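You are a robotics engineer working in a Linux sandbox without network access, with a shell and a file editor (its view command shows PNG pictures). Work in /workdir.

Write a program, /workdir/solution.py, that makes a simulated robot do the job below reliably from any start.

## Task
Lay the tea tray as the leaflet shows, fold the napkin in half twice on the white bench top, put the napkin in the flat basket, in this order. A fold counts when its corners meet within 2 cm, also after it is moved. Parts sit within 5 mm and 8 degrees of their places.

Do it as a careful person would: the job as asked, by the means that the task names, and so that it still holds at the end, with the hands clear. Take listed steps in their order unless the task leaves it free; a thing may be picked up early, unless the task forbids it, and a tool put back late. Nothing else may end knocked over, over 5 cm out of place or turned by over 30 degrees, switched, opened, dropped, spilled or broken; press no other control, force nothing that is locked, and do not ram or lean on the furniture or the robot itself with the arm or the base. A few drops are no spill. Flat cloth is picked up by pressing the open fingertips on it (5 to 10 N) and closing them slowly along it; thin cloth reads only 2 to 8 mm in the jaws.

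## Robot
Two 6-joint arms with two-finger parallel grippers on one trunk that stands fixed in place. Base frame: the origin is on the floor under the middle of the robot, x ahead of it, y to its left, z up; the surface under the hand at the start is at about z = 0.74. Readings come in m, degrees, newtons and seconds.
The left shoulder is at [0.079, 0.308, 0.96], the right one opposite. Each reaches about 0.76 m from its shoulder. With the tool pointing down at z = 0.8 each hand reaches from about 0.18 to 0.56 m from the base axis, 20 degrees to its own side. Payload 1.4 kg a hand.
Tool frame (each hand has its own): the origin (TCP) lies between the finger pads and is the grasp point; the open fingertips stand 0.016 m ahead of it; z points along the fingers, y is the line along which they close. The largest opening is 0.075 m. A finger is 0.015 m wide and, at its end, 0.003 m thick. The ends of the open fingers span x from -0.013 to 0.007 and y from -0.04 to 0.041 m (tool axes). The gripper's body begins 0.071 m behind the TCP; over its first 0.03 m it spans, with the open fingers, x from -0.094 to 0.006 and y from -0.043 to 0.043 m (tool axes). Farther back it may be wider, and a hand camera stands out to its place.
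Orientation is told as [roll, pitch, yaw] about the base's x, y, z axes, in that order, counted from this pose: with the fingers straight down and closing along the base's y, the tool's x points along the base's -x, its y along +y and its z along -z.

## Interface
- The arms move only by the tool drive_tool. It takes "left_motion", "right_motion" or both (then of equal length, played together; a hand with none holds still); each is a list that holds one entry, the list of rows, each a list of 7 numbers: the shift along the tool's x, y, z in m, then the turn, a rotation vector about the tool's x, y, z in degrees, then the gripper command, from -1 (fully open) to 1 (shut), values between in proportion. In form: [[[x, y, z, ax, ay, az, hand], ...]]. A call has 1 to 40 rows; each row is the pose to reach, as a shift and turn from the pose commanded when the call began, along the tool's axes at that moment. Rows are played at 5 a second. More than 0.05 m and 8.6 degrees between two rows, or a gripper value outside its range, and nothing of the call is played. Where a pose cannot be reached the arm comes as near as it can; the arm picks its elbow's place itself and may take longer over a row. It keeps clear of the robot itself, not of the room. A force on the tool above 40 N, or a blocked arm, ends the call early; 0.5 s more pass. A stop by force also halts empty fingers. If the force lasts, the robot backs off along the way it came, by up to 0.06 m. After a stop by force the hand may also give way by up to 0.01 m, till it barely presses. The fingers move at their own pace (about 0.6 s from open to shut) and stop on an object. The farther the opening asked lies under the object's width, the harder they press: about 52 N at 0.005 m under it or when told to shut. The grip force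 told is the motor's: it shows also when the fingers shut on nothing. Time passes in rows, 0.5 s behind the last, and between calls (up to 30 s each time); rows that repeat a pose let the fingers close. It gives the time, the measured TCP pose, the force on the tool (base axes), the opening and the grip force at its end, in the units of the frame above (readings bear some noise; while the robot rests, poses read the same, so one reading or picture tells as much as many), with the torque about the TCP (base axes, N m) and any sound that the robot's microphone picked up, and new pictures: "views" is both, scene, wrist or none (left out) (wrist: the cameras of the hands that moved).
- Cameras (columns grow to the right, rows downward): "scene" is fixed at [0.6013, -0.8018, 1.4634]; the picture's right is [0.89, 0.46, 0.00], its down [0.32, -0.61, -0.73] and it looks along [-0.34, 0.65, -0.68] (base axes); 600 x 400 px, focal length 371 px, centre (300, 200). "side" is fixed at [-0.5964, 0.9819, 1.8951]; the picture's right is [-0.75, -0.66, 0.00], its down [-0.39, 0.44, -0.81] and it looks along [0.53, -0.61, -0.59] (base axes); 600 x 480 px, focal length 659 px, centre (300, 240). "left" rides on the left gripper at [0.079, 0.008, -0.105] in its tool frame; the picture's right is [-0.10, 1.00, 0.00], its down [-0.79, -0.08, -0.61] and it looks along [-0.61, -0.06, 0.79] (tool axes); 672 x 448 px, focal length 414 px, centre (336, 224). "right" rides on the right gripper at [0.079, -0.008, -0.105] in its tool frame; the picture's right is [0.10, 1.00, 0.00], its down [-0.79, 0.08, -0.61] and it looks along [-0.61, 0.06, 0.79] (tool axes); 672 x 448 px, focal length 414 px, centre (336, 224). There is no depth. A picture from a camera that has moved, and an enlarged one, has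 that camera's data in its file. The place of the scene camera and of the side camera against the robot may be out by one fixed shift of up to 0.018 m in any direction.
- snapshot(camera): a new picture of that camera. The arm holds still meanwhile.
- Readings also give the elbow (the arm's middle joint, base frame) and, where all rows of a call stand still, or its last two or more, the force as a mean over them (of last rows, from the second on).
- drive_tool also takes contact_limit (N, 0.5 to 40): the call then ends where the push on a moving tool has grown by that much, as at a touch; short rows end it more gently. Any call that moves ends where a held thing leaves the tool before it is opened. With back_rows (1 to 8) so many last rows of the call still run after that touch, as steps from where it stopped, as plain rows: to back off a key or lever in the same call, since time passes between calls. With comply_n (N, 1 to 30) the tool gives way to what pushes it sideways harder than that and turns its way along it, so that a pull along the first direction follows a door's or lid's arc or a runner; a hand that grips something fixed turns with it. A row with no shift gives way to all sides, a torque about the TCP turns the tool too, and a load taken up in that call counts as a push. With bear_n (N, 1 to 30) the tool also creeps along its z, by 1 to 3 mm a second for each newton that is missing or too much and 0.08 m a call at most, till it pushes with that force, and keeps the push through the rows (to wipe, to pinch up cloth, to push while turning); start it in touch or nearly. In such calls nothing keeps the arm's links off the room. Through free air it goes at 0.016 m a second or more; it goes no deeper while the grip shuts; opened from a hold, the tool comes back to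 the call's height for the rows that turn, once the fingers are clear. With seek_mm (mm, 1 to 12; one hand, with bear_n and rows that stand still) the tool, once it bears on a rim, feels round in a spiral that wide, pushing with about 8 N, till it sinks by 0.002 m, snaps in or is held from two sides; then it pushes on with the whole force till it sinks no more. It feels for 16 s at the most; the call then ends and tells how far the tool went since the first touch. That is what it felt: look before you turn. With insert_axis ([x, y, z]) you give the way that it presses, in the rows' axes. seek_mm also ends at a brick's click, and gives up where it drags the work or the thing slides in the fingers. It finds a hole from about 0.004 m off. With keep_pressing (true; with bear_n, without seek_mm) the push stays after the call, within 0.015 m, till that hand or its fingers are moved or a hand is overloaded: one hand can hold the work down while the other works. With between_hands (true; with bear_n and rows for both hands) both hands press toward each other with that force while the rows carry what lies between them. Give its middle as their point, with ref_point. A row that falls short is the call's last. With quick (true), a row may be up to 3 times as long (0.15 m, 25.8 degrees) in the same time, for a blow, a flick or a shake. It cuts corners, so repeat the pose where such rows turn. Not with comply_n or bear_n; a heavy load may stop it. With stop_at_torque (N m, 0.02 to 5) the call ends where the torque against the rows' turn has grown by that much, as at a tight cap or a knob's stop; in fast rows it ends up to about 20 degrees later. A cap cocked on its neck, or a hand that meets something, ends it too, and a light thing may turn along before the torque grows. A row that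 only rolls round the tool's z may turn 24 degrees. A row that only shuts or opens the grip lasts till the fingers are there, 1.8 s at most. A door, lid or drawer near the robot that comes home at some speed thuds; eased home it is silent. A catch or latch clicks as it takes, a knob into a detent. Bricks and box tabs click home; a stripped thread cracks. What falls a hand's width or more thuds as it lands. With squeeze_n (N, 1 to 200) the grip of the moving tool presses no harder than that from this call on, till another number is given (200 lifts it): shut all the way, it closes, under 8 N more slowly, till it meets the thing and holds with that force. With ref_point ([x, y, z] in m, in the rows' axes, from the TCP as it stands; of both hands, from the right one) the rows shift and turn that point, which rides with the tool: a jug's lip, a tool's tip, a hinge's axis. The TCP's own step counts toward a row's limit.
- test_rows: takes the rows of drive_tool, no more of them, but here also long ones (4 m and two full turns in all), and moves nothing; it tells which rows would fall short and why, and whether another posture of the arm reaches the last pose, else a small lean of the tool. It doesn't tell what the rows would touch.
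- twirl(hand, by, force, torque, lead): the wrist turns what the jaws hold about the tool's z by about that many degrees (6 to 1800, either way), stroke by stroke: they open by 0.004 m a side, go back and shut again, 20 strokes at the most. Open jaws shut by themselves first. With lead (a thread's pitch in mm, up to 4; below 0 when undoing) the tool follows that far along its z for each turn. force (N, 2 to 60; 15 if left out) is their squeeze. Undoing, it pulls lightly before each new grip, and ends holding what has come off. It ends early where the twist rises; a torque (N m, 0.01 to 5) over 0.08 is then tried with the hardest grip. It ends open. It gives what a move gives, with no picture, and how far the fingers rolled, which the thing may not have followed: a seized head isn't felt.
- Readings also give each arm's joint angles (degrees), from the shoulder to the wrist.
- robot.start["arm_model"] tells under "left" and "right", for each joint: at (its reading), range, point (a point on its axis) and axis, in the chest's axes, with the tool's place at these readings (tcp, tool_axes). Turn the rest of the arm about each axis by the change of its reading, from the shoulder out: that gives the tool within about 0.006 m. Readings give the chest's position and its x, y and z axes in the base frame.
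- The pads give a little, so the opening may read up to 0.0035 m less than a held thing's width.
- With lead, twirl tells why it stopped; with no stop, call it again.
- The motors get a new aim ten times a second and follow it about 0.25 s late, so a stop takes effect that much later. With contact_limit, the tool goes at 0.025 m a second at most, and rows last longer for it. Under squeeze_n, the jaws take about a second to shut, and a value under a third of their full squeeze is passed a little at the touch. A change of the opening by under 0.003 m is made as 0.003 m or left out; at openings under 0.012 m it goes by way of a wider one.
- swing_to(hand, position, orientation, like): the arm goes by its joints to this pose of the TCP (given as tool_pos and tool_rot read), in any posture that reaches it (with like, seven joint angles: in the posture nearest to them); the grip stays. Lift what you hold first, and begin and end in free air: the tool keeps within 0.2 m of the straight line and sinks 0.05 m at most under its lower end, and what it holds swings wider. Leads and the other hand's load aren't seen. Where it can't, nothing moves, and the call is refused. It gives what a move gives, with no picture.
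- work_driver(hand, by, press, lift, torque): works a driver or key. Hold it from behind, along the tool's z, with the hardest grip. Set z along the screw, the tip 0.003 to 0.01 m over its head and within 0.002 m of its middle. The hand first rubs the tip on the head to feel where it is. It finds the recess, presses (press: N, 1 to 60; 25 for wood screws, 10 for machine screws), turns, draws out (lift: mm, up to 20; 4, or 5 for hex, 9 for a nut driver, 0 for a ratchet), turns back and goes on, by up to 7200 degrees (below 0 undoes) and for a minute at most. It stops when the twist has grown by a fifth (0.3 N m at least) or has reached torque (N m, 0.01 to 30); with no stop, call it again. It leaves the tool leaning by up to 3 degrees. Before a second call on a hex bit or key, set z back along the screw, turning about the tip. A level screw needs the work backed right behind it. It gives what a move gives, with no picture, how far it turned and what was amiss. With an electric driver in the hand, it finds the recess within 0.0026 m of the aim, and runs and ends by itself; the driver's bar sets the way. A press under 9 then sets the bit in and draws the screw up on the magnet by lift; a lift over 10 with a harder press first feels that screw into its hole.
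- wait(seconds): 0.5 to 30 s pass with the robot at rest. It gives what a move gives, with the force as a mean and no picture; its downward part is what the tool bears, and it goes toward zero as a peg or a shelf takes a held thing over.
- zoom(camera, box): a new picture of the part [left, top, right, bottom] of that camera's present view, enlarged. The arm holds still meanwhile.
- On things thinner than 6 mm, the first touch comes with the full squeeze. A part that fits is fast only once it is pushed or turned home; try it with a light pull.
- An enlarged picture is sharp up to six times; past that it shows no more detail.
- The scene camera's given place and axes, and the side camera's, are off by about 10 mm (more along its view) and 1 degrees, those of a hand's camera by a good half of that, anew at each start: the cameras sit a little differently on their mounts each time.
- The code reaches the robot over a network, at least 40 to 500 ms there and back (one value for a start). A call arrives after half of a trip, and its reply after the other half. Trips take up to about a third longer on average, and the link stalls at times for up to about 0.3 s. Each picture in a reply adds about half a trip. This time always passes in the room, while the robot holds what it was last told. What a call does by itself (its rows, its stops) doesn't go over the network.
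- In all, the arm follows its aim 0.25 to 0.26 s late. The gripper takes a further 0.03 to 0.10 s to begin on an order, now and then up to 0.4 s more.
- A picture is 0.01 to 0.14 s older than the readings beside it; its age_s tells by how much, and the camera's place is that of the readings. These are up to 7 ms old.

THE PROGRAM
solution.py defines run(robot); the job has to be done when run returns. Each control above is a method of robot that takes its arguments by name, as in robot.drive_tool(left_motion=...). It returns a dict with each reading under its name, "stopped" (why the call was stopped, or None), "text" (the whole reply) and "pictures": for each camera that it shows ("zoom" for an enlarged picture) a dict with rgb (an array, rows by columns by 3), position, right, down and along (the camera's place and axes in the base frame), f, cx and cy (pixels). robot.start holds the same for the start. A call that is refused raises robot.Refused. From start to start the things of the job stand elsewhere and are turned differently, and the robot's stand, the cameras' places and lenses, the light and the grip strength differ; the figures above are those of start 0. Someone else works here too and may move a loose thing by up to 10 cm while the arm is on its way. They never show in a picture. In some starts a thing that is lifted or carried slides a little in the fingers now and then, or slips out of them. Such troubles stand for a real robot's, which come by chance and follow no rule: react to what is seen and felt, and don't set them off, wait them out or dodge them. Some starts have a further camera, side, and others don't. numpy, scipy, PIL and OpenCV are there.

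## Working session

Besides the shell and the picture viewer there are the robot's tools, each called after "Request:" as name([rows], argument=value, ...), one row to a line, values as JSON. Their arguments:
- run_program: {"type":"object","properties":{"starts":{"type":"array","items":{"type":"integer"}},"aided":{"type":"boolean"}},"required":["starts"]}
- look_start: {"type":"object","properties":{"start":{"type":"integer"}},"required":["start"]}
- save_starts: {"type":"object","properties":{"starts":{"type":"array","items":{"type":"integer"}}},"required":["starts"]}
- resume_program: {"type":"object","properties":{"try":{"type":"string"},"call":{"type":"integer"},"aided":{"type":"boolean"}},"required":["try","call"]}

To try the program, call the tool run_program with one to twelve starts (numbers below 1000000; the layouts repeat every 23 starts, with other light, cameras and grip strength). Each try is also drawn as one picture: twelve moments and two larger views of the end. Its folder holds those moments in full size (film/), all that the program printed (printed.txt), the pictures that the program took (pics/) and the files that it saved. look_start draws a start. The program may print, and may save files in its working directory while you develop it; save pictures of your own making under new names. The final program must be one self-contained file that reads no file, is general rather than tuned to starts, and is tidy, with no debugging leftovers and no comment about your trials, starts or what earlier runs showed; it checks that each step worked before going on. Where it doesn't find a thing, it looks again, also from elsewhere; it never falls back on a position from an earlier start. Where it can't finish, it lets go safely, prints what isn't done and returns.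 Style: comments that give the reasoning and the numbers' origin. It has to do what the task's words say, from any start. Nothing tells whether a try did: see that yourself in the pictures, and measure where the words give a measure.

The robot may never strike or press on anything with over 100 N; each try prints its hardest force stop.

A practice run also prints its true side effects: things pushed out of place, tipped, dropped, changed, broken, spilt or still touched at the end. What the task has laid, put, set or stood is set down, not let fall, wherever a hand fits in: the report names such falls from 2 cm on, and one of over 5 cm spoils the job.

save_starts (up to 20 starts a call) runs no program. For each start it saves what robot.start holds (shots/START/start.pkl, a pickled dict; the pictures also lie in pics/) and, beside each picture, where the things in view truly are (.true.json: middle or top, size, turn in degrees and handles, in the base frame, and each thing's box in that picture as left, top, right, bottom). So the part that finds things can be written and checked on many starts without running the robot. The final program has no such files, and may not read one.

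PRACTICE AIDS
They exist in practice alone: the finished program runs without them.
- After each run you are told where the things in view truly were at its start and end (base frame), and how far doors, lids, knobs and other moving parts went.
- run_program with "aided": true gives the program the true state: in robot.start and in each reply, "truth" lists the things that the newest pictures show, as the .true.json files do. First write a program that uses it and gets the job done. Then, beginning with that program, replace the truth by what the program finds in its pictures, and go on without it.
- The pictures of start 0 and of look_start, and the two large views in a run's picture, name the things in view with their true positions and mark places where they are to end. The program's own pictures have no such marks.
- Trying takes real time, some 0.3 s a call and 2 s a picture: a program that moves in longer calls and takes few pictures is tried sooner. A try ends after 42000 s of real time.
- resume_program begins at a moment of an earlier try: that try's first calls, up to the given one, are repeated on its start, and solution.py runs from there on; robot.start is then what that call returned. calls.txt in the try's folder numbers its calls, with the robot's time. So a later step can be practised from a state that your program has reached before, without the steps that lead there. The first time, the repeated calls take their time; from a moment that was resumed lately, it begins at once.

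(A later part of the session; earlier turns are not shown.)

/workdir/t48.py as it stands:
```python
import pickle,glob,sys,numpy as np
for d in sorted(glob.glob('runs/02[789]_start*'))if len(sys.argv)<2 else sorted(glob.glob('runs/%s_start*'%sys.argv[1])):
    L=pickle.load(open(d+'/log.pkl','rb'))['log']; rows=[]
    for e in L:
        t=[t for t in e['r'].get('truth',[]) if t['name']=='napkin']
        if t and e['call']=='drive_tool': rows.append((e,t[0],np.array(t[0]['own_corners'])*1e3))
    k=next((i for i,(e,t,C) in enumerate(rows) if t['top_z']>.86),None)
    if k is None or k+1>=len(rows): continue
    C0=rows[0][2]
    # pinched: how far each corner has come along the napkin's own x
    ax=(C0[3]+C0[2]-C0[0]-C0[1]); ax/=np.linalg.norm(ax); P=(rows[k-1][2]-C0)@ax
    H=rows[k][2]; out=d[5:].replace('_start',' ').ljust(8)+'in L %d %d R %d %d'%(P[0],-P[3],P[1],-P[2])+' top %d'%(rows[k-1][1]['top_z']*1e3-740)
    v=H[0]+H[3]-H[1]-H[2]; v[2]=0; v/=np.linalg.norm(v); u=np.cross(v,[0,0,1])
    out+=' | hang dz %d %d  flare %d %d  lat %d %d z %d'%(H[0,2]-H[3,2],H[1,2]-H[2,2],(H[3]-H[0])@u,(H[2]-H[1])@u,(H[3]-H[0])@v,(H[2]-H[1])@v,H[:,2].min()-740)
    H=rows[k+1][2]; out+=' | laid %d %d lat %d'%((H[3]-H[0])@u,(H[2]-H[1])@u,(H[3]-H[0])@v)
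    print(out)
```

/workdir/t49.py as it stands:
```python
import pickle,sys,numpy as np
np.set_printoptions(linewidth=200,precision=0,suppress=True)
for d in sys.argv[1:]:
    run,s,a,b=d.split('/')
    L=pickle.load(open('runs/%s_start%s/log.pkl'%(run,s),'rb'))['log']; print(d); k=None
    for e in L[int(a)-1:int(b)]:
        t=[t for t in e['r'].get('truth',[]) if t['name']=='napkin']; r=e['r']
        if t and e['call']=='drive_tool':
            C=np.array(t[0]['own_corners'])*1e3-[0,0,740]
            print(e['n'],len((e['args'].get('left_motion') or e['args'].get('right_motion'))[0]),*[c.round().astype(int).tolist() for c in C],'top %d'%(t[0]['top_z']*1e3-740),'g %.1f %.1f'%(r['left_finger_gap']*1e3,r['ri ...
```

View /workdir/v/a.png

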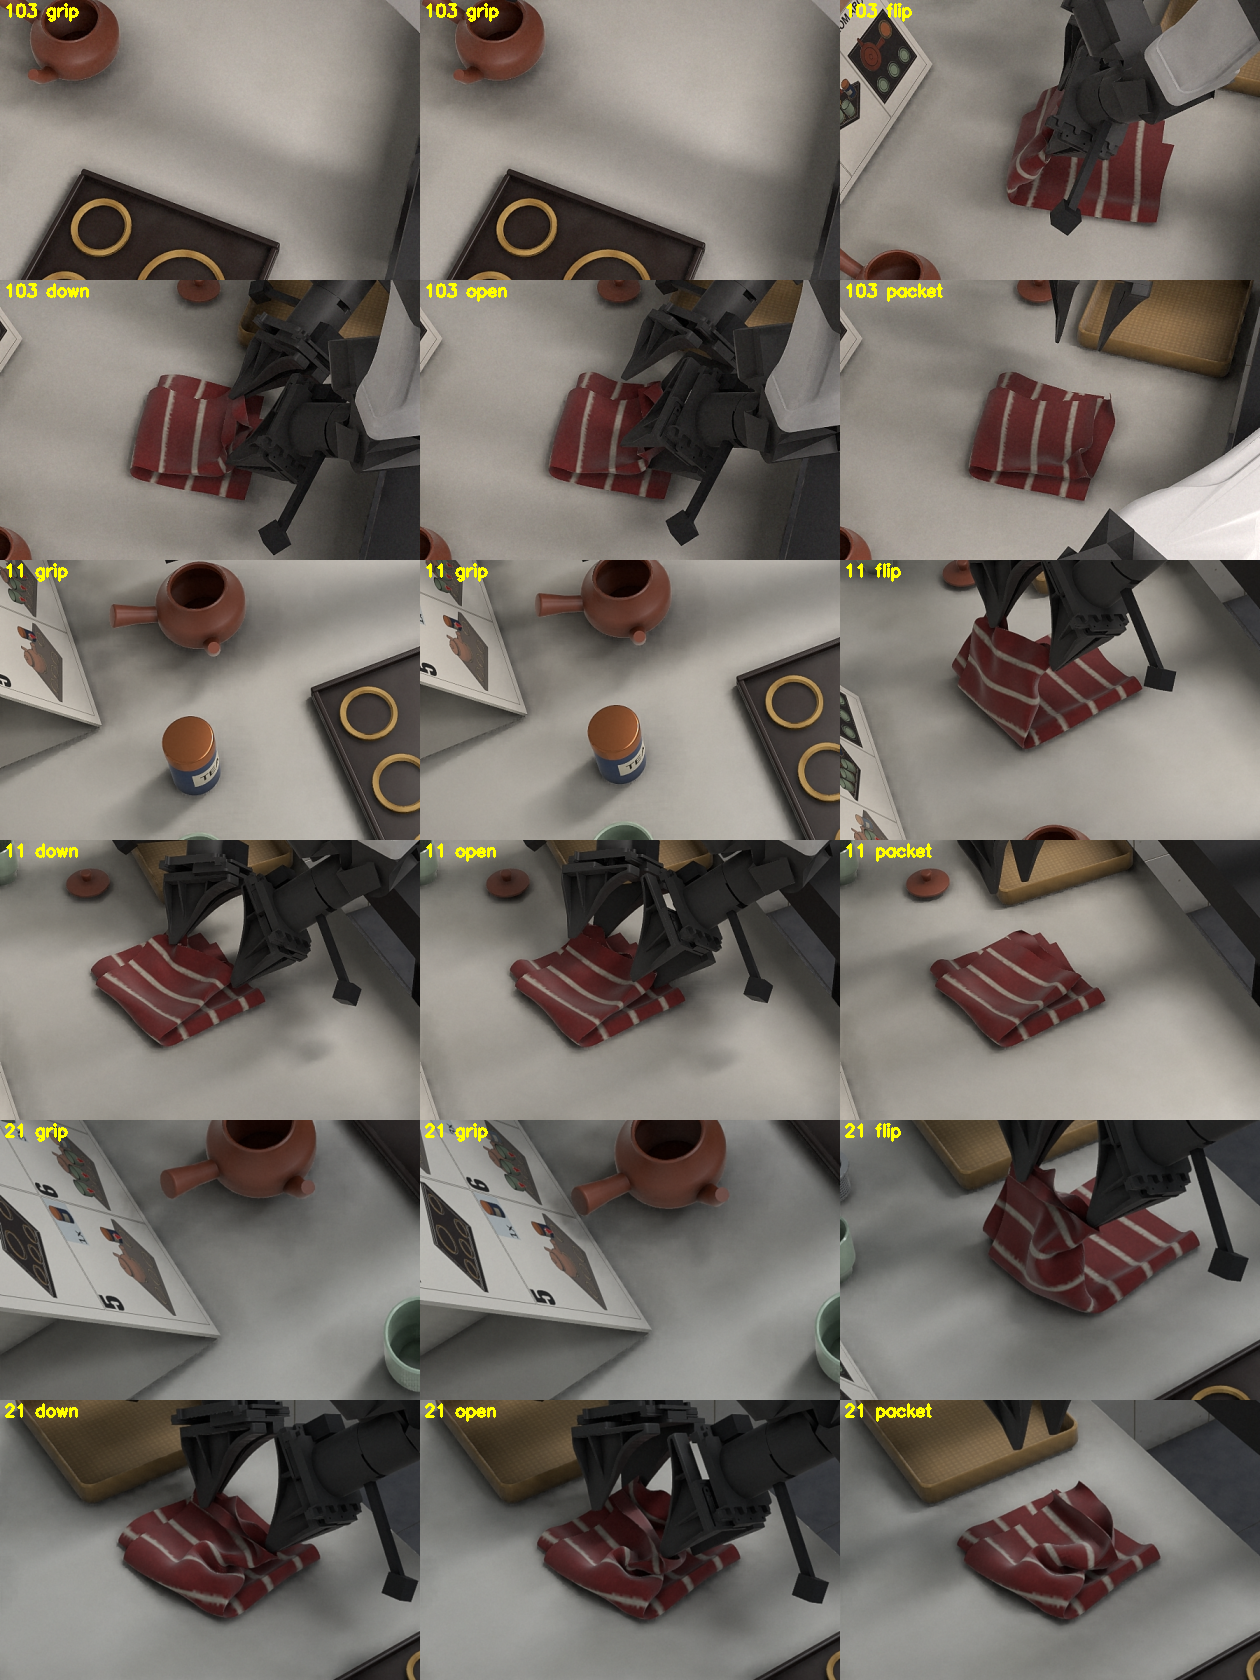

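```bash
cd /workdir
python3 t48.py 030; python3 t49.py 030/100/11/15 030/8/11/15 030/15/11/15 030/2/11/15 | cut -c1-200
```

```text
030 0   in L 23 24 R 21 24 top 30 | hang dz -11 2  flare 9 8  lat -3 0 z 17 | laid 0 9 lat -2
030 100 in L 28 20 R 17 26 top 26 | hang dz -7 3  flare 26 6  lat -5 -2 z 13 | laid 34 6 lat -6
030 102 in L 25 22 R 23 20 top 28 | hang dz -7 2  flare 8 2  lat -4 -2 z 15 | laid 1 4 lat -4
030 103 in L 29 21 R 19 23 top 28 | hang dz -6 3  flare 3 0  lat -7 0 z 12 | laid 2 7 lat -2
030 108 in L 25 24 R 27 19 top 29 | hang dz -9 2  flare 6 4  lat -5 -3 z 16 | laid -4 8 lat -2
030 11  in L 27 24 R 24 20 top 26 | hang dz -5 3  flare 5 4  lat -3 -2 z 13 | laid 1 7 lat -2
030 111 in L 27 21 R 21 23 top 27 | hang dz -8 2  flare 8 4  lat -5 -2 z 13 | laid 0 5 lat -5
030 15  in L 28 24 R 19 25 top 24 | hang dz 0 -15  flare 17 44  lat -13 -16 z 18 | laid 2 24 lat -5
030 19  in L 24 25 R 20 22 top 25 | hang dz -5 2  flare 30 9  lat -3 0 z 14 | laid -1 3 lat -5
030 2   in L 27 24 R 21 24 top 26 | hang dz -6 0  flare 10 18  lat -5 0 z 17 | laid 0 3 lat -4
030 21  in L 24 26 R 21 24 top 29 | hang dz -8 2  flare 22 5  lat -4 -1 z 15 | laid -3 3 lat -4
030 8   in L 28 21 R 15 30 top 27 | hang dz -1 -8  flare 9 24  lat -9 -10 z 19 | laid 3 70 lat -7
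030/100/11/15
11 1 [258, 161, 2] [244, -142, 1] [503, -154, 1] [510, 148, 1] top 18 g 2.2 2.0 [385. 131. 756.] [ 374. -120.  758.] F 8 9 
12 3 [258, 161, 2] [244, -142, 1] [503, -154, 1] [510, 148, 1] top 18 g 2.0 1.8 [385. 131. 756.] [ 374. -120.  758.] F 9 10 
13 3 [258, 161, 2] [244, -142, 1] [503, -154, 1] [510, 148, 1] top 18 g 2.0 1.8 [386. 131. 757.] [ 374. -120.  758.] F 4 4 
14 4 [258, 161, 2] [244, -142, 1] [503, -155, 1] [511, 148, 1] top 26 g 2.0 1.8 [388. 129. 766.] [ 375. -119.  768.] F -3 -4 
15 14 [453, 157, 17] [460, -145, 16] [466, -148, 13] [479, 151, 24] top 165 g 2.0 1.8 [464. 129. 904.] [ 453. -121.  904.] F -1 -2 
030/8/11/15
11 1 [259, 160, 3] [243, -143, 1] [499, -155, 1] [509, 147, 1] top 19 g 2.2 2.0 [384. 131. 756.] [ 374. -115.  758.] F 10 10 
12 3 [259, 160, 3] [243, -143, 1] [499, -155, 1] [509, 147, 1] top 19 g 2.0 1.7 [384. 131. 756.] [ 374. -115.  758.] F 11 10 
13 3 [259, 160, 3] [243, -143, 1] [499, -155, 1] [509, 147, 1] top 19 g 2.0 1.7 [385. 131. 757.] [ 375. -115.  758.] F 5 3 
14 4 [258, 160, 2] [242, -143, 1] [499, -156, 1] [510, 146, 1] top 27 g 2.0 1.7 [387. 130. 766.] [ 376. -115.  768.] F -2 -2 
15 14 [449, 152, 19] [409, -145, 28] [432, -158, 36] [457, 142, 20] top 166 g 2.0 1.7 [461. 129. 905.] [ 452. -119.  908.] F 0 -1 
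030/15/11/15
11 1 [347, 202, 2] [343, -101, 1] [610, -104, 1] [605, 198, 1] top 20 g 11.2 11.2 [478. 177. 755.] [472. -62. 754.] F 8 11 
12 3 [354, 203, 3] [344, -100, 1] [602, -106, 1] [604, 195, 1] top 19 g 2.0 1.7 [478. 177. 755.] [472. -61. 754.] F 9 10 
13 3 [354, 203, 3] [344, -100, 1] [602, -106, 1] [604, 195, 1] top 19 g 2.0 1.7 [479. 177. 755.] [473. -61. 756.] F 2 4 
14 4 [352, 204, 3] [344, -99, 1] [603, -105, 1] [603, 196, 1] top 24 g 2.0 1.7 [478. 177. 762.] [474. -58. 763.] F -3 -2 
15 12 [495, 210, 18] [455, -85, 18] [498, -105, 33] [511, 195, 18] top 163 g 2.0 1.7 [505. 182. 902.] [500. -54. 901.] F -1 2 
030/2/11/15
11 1 [303, 200, 2] [318, -103, 1] [592, -94, 1] [578, 207, 1] top 17 g 21.3 21.9 [438. 185. 755.] [448. -70. 757.] F 8 11 
12 3 [317, 203, 2] [325, -100, 1] [583, -94, 1] [567, 207, 1] top 18 g 1.8 1.8 [439. 184. 755.] [450. -71. 756.] F 8 8 
13 3 [317, 203, 2] [325, -100, 1] [583, -95, 1] [567, 207, 1] top 18 g 1.8 1.8 [440. 184. 756.] [450. -70. 758.] F 4 3 
14 4 [314, 202, 2] [324, -101, 1] [583, -95, 1] [567, 207, 1] top 26 g 1.8 1.8 [442. 183. 766.] [452. -70. 766.] F -3 -1 
15 13 [497, 184, 17] [489, -118, 18] [508, -118, 18] [507, 178, 23] top 166 g 1.8 1.8 [484. 161. 904.] [490. -92. 906.] F -2 -2 
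```

```bash
cd /workdir && ls && wc -l src/*.py exp/*.py
```

```text
build.sh
cal1.py
cal2.py
cal3.py
cal4.py
caldata.pkl
caldata2.pkl
dev_util.py
exp
fake.py
fing.pkl
fing.py
fr.py
lay.py
leaf.pkl
lib.py
mk.sh
pics
runs
seq.py
sh.py
shapes.pkl
shapeviews.pkl
shots
show.py
shp.py
shpfit.py
shut.py
solution.py
src
start0
stops.py
sv.py
t1.py
t10.py
t11.py
t12.py
t13.py
t14.py
t15.py
t16.py
t17.py
t18.py
t19.py
t2.py
t20.py
t21.py
t22.py
t23.py
t24.py
t25.py
t26.py
t27.py
t28.py
t29.py
t3.py
t30.py
t31.py
t32.py
t33.py
t34.py
t35.py
t36.py
t4.py
t40.py
t41.py
t42.py
t43.py
t44.py
t45.py
t46.py
t47.py
t48.py
t49.py
t5.py
t50.py
t51.py
t52.py
t6.py
t7.py
t8.py
t9.py
tr.sh
v
    72 src/10_geometry.py
   147 src/20_arm.py
    94 src/25_body.py
   120 src/30_view.py
   243 src/35_calibrate.py
    98 src/40_shapes.py
   225 src/45_parts.py
    40 src/47_leaflet.py
   209 src/50_room.py
   113 src/60_survey.py
   385 src/70_tray.py
   144 src/80_napkin.py
    24 exp/a.py
    24 exp/b.py
    55 exp/base.py
    47 exp/c.py
     1 exp/cals.py
    40 exp/common.py
    19 exp/d.py
    26 exp/devlog.py
    30 exp/e.py
    22 exp/f.py
   115 exp/fold.py
    11 exp/g.py
    87 exp/h.py
   106 exp/i.py
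    39 exp/j.py
    87 exp/k.py
    25 exp/kin.py
    11 exp/l.py
    98 exp/m.py
    58 exp/n.py
    21 exp/nap.py
    78 exp/o.py
    25 exp/p.py
   117 exp/pinch.py
    64 exp/q.py
    78 exp/r.py
    59 exp/s.py
   125 exp/t.py
  3382 total
```

```bash
cd /workdir && cat exp/fold.py
```

```text
def rep(s,ps): trace(s,*[x for p in ps for x in (p.arm.side[0],int(round(np.degrees(p.tilt))),((p.arm.tips()-p.tips)@np.c_[np.cross(p.inward,UP),p.inward,UP]*1e3).round(1),'roll %.1f'%np.degrees(np.arcsin(p.arm.pose()[1][:,1]@UP*np.sign(p.arm.pose()[1][:,1]@p.inward))),p.arm.force[2],p.arm.gap)])
def raised(ps,by): return [p.shifted(by*UP) for p in ps]
def move(room,stages,*a,**k):
    if not move_pinches(room,stages,*a,**k): trace('stopped',LOG[0].last['stopped']); raise Trouble('stopped')
    return stages[-1]
def descend(room,ps):
    room.body.settle([p.arm for p in ps],.001,3); move(room,[raised(ps,.012),raised(ps,-.004)],.004)
def approach(room,ps,gap,down=True):
    B=room.body; up=raised(ps,.05)
    if len(ps)==1: room.park(B.other(ps[0].arm))
    order=sorted(up,key=lambda p:-room.gauge(p.arm)(p.posture(),gap))
    if len(ps)>1 and room.gauge(order[0].arm)(order[0].posture(),gap)<.015: room.park(order[1].arm)
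    for p in order:
        if not room.go(p.arm,p.posture(),gap): raise Trouble('no way to hover')
    move(room,[up,raised(ps,.012)],.012)
    if down: descend(room,ps)
def bear(room,ps,force,pushes=None):
    """press; the goal's height follows the reading"""
    pushes=pushes or {p.arm:0. for p in ps}
    for k in range(4):
        if k and all(abs(p.arm.force[2]-force)<2 for p in ps): break
        level=[p._replace(tips=at_height(p.tips,p.arm.tips()[2]-.001)) for p in ps]
        more={p.arm:float(np.clip(pushes[p.arm]+force-p.arm.force[2],0,20)) for p in ps}
        n=4+int(max(abs(more[a]-pushes[a]) for a in more)>6)
        drags={p.arm:p.arm.drag for p in ps}
        for p in level: p.arm.goal=p.posture(p.arm.goal)
        move(room,[level,level],count=n,pushes={a:np.r_[np.linspace(pushes[a],more[a],n-1)[1:],more[a],more[a]] for a in more},squeeze_n=200)
        ps,pushes=level,more
    return [p._replace(tips=at_height(p.tips,p.arm.tips()[2]-.001)) for p in ps],pushes
def ease_off(room,ps,pushes):
    move(room,[ps,ps],count=3,pushes={a:v*np.array([.66,.33,0]) for a,v in pushes.items()},squeeze_n=200)
    room.floor={**getattr(room,'floor',{}),**{p.arm:p.arm.tips()[2]-.001 for p in ps}}
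    return move(room,[ps,raised(ps,.012)],.004)
def nip(room,ps,force,squeeze=30):
    for _ in range(3):
        ps,pushes=bear(room,ps,force); rep('press',ps)
        if move_pinches(room,[ps,ps],count=1,gaps={p.arm:0 for p in ps},pushes=pushes,squeeze_n=squeeze) and move_pinches(room,[ps,ps],count=3,pushes=pushes,squeeze_n=200): break
        for p in ps: p.arm.jaws=max(p.arm.gap,0)
        rep('halt',ps)
    rep('shut',ps); ps=ease_off(room,ps,pushes); trace('up',[p.arm.gap for p in ps]); return ps
def pinch_up(room,ps,gap,force=10,squeeze=30):
    approach(room,ps,gap); return nip(room,ps,force,squeeze)
def plough(room,ps,gap,force=9,style='step',step=.0022,most=10,share=1.):
    """ps: tips midway between the open fingers"""
    ps=[p._replace(roll=np.arcsin(step/gap)) for p in ps]; approach(room,ps,gap); ps,pushes=bear(room,ps,force); rep('press',ps); start=ps
    def at(g):
        roll=min(np.arcsin(step/max(g,.008)),rad(most))
        return [p._replace(roll=roll,tips=p.tips+share*(gap-g)/2*p.inward+(g*np.sin(roll)-step)/2*UP) for p in start]
    if style=='step':
        now=gap
        for _ in range(4):
            gs=np.linspace(now,.013,max(2,int((now-.013)/.004)+1))
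            if now<.016 or move_pinches(room,[at(g) for g in gs],count=1,gaps={p.arm:np.r_[gs[1:]] for p in ps},pushes=pushes): break
            now=max(p.arm.gap for p in ps); rep('halt',ps); pushes=bear(room,at(now),force)[1]
        rep('13',at(.013)); nap(LOG[0],'ploughed')
        move(room,[at(.013),at(.004)],count=1,gaps={p.arm:0 for p in ps},pushes=pushes,squeeze_n=30)
    else:
        gs=np.r_[np.linspace(gap,.004,4),.004,.004]
        move(room,[at(g) for g in gs],count=1,gaps={p.arm:[gap,0,0,0,0] for p in ps},pushes=pushes,squeeze_n=30)
    ps=at(.004); rep('shut',ps); ps=ease_off(room,ps,pushes); trace('up',[p.arm.gap for p in ps]); return ps

FREE=(0,12,-12,24,-24,34,-34)
def plan(room,marks,half,gap,limit=113):
    """marks: (middle with height, angle, rolls); constant tilts"""
    arms=room.body.arms; G={a:room.gauge(a,alone=True) for a in arms}; memo={}
    def way(a,tilt,side):
        if (a,tilt,side) not in memo:
            found=[]; last=0
            for k,(mid,ang,rolls) in enumerate(marks):
                for roll in sorted(rolls,key=lambda r:abs(r-rolls[0])+abs(r-last)*.5):
                    p=Pinch(a,mid+a.sign*half*flat(ang+np.pi/2),ang-side*np.pi/2,side,rad(tilt),rad(roll)); q=p.posture()
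                    if q is not None and q[2]>rad(38) and abs(q[5])<rad(limit) and G[a](q,gap if k==0 else 0.)>.003: found.append((p,arm_balls(a,q,gap if k==0 else .03))); last=roll; break
                else: found=None; break
            memo[a,tilt,side]=found
        return memo[a,tilt,side]
    for sides,t in product(((1,-1),(1,1),(-1,-1))[:1 if half<.08 else 3],sorted(product((0,8,16,24,32,40),repeat=2),key=lambda t:np.hypot(*t))):
        if half<.08 and sum(t)<40: continue
        if any(abs(wrapped(ang-s*np.pi/2-a.bearing(mid+a.sign*half*flat(ang+np.pi/2))[0]))>rad(140) for a,s in zip(arms,sides) for mid,ang,_ in marks): continue
        l=way(arms[0],t[0],sides[0]); r=l and way(arms[1],t[1],sides[1])
        if r and min(between(x[1],y[1]) for x,y in zip(l,r))>.01: return [(x[0],y[0]) for x,y in zip(l,r)]
def floored(room,st): return [[p.shifted((room.floor[p.arm]-BENCH)*UP) for p in ps] for ps in st]
def lay_marks(middle,ang,d,L=.133):
    u=d*flat(ang); end=middle+(L-.076)*u
    return [(at_height(end-a*u,BENCH+z),ang,FREE if z>.03 else (0,)) for a,z in [(L+.034,L+.014),(L+.019,L+.004),(L-.006,L-.006),(L-.041,L-.034),(.025,.045),(.01,.018),(0,.01)]]
def free_room(room,middle,ang,half,near):
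    t=np.linspace(-1,1,25); P=np.vstack([np.c_[t,0*t+s][:,::w] for s in(-1,1) for w in(-1,1)])*half@about_z(ang)[:2,:2].T+middle[:2]; P=np.insert(P,2,BENCH,axis=1)
    gaps=[(abs(m.local(P)[:,:2])-h).max(axis=1).min() for m,h in((room.tray,TRAY_HALF),(room.basket,BASKET_HALF))]
    gaps+=[cdist(P[:,:2],p.at(p.kind.shape.skin[::5])[:,:2]).min() for p in room.parts]
    return min(*gaps,P[:,0].min()-near+.015)
def end_mark(middle,ang,inside=.017):
    a2=ang-np.sign(ang)*np.pi/2; return at_height(middle-(.152-inside)*flat(a2),BENCH+.001),a2,(2,)
def plan_first(room,centre,ang0,half,ds=(-1,)):
    options=[(np.array([x,y,BENCH]),rad(al)*s) for al in(45,50,55,60,70) for s in(1,-1) for x in np.arange(.345,.44,.015) for y in centre[1]+np.arange(-.08,.081,.02)]
    options=[(abs(m[0]-.38)+.4*abs(m[1]+.04*np.sign(a))+.1*abs(abs(a)-rad(50+120*abs(centre[1])))+2*max(0,.03-s),m,a) for m,a in options for s in [free_room(room,m,a,np.array([.08,.152]),min(.235,centre[0]-.16))] if s>.008]
    for k,(_,m,a) in enumerate(sorted(options,key=lambda o:o[0])[:120]):
        if not all(plan(room,[(m+[x,y,.001],a-np.sign(a)*rad(90+2),(0,))],.055,.064,111) for x,y in((.012,.012),(.012,-.012),(-.012,0))): continue
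        for d in ds:
            lay=lay_marks(m,a,d); top=at_height(centre,lay[0][0][2]); off=(lay[-1][0]+.022*d*flat(a),a,(0,)); first=(at_height(centre,BENCH+.001),ang0,(0,))
            if not plan(room,[first,off,lay[0]],half,.055): continue
            st=plan(room,[first,(at_height(centre,BENCH+.07),ang0,FREE)]+[(top+t*(lay[0][0]-top),ang0+t*(a-ang0),FREE) for t in(0,.5)]+lay+[off],half,.055)
            if st: trace('FIRST',m,round(np.degrees(a)),d,k,[p.side for p in st[0]],[round(np.degrees(p.tilt)) for p in st[0]]); return st[:-1],m,a,d
    raise Trouble('no plan')
def let_go(room,ps,u,level,gap=.04,forward=.02):
    low=[p._replace(tips=at_height(p.tips,room.floor[p.arm]+level)) for p in ps]; move(room,[ps,low],.004)
    wide=[p.shifted((gap/2*np.cos(p.roll))*u+gap/2*abs(np.sin(p.roll))*UP) for p in low] if forward<=.02 else [p.shifted(gap/2*abs(np.sin(p.roll))*UP-gap/2*np.cos(p.roll)*u*.0) for p in low]
    gs=np.linspace(.012,gap,max(2,int(gap/.007))); move(room,[low,wide],count=len(gs),gaps={p.arm:gs for p in ps})
    if forward>.02: nap(LOG[0],'open'); wide=move(room,[wide,[p.shifted(forward*u) for p in wide]],.008)
    return move(room,[wide,raised(wide,.025)],.008)

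def fingertip(room,arm,spot,u,reach=.03):
    G=room.gauge(arm,alone=True); home=heading(u)-arm.sign*np.pi/2*np.sign(u[0])
    for swing,tilt in sorted(product(range(-90,91,15),range(0,41,8)),key=lambda o:abs(o[0])+2*o[1]):
        p=Pinch(arm,spot,wrapped(home+rad(swing)),1,rad(tilt),0.); qs=[p.shifted(s).posture() for s in(reach*u,-reach*u,.06*UP)]
        if all(q is not None and q[2]>rad(44) and abs(q[5])<rad(110) and G(q,0.)>.003 for q in qs): return p
    raise Trouble('no fingertip')
```

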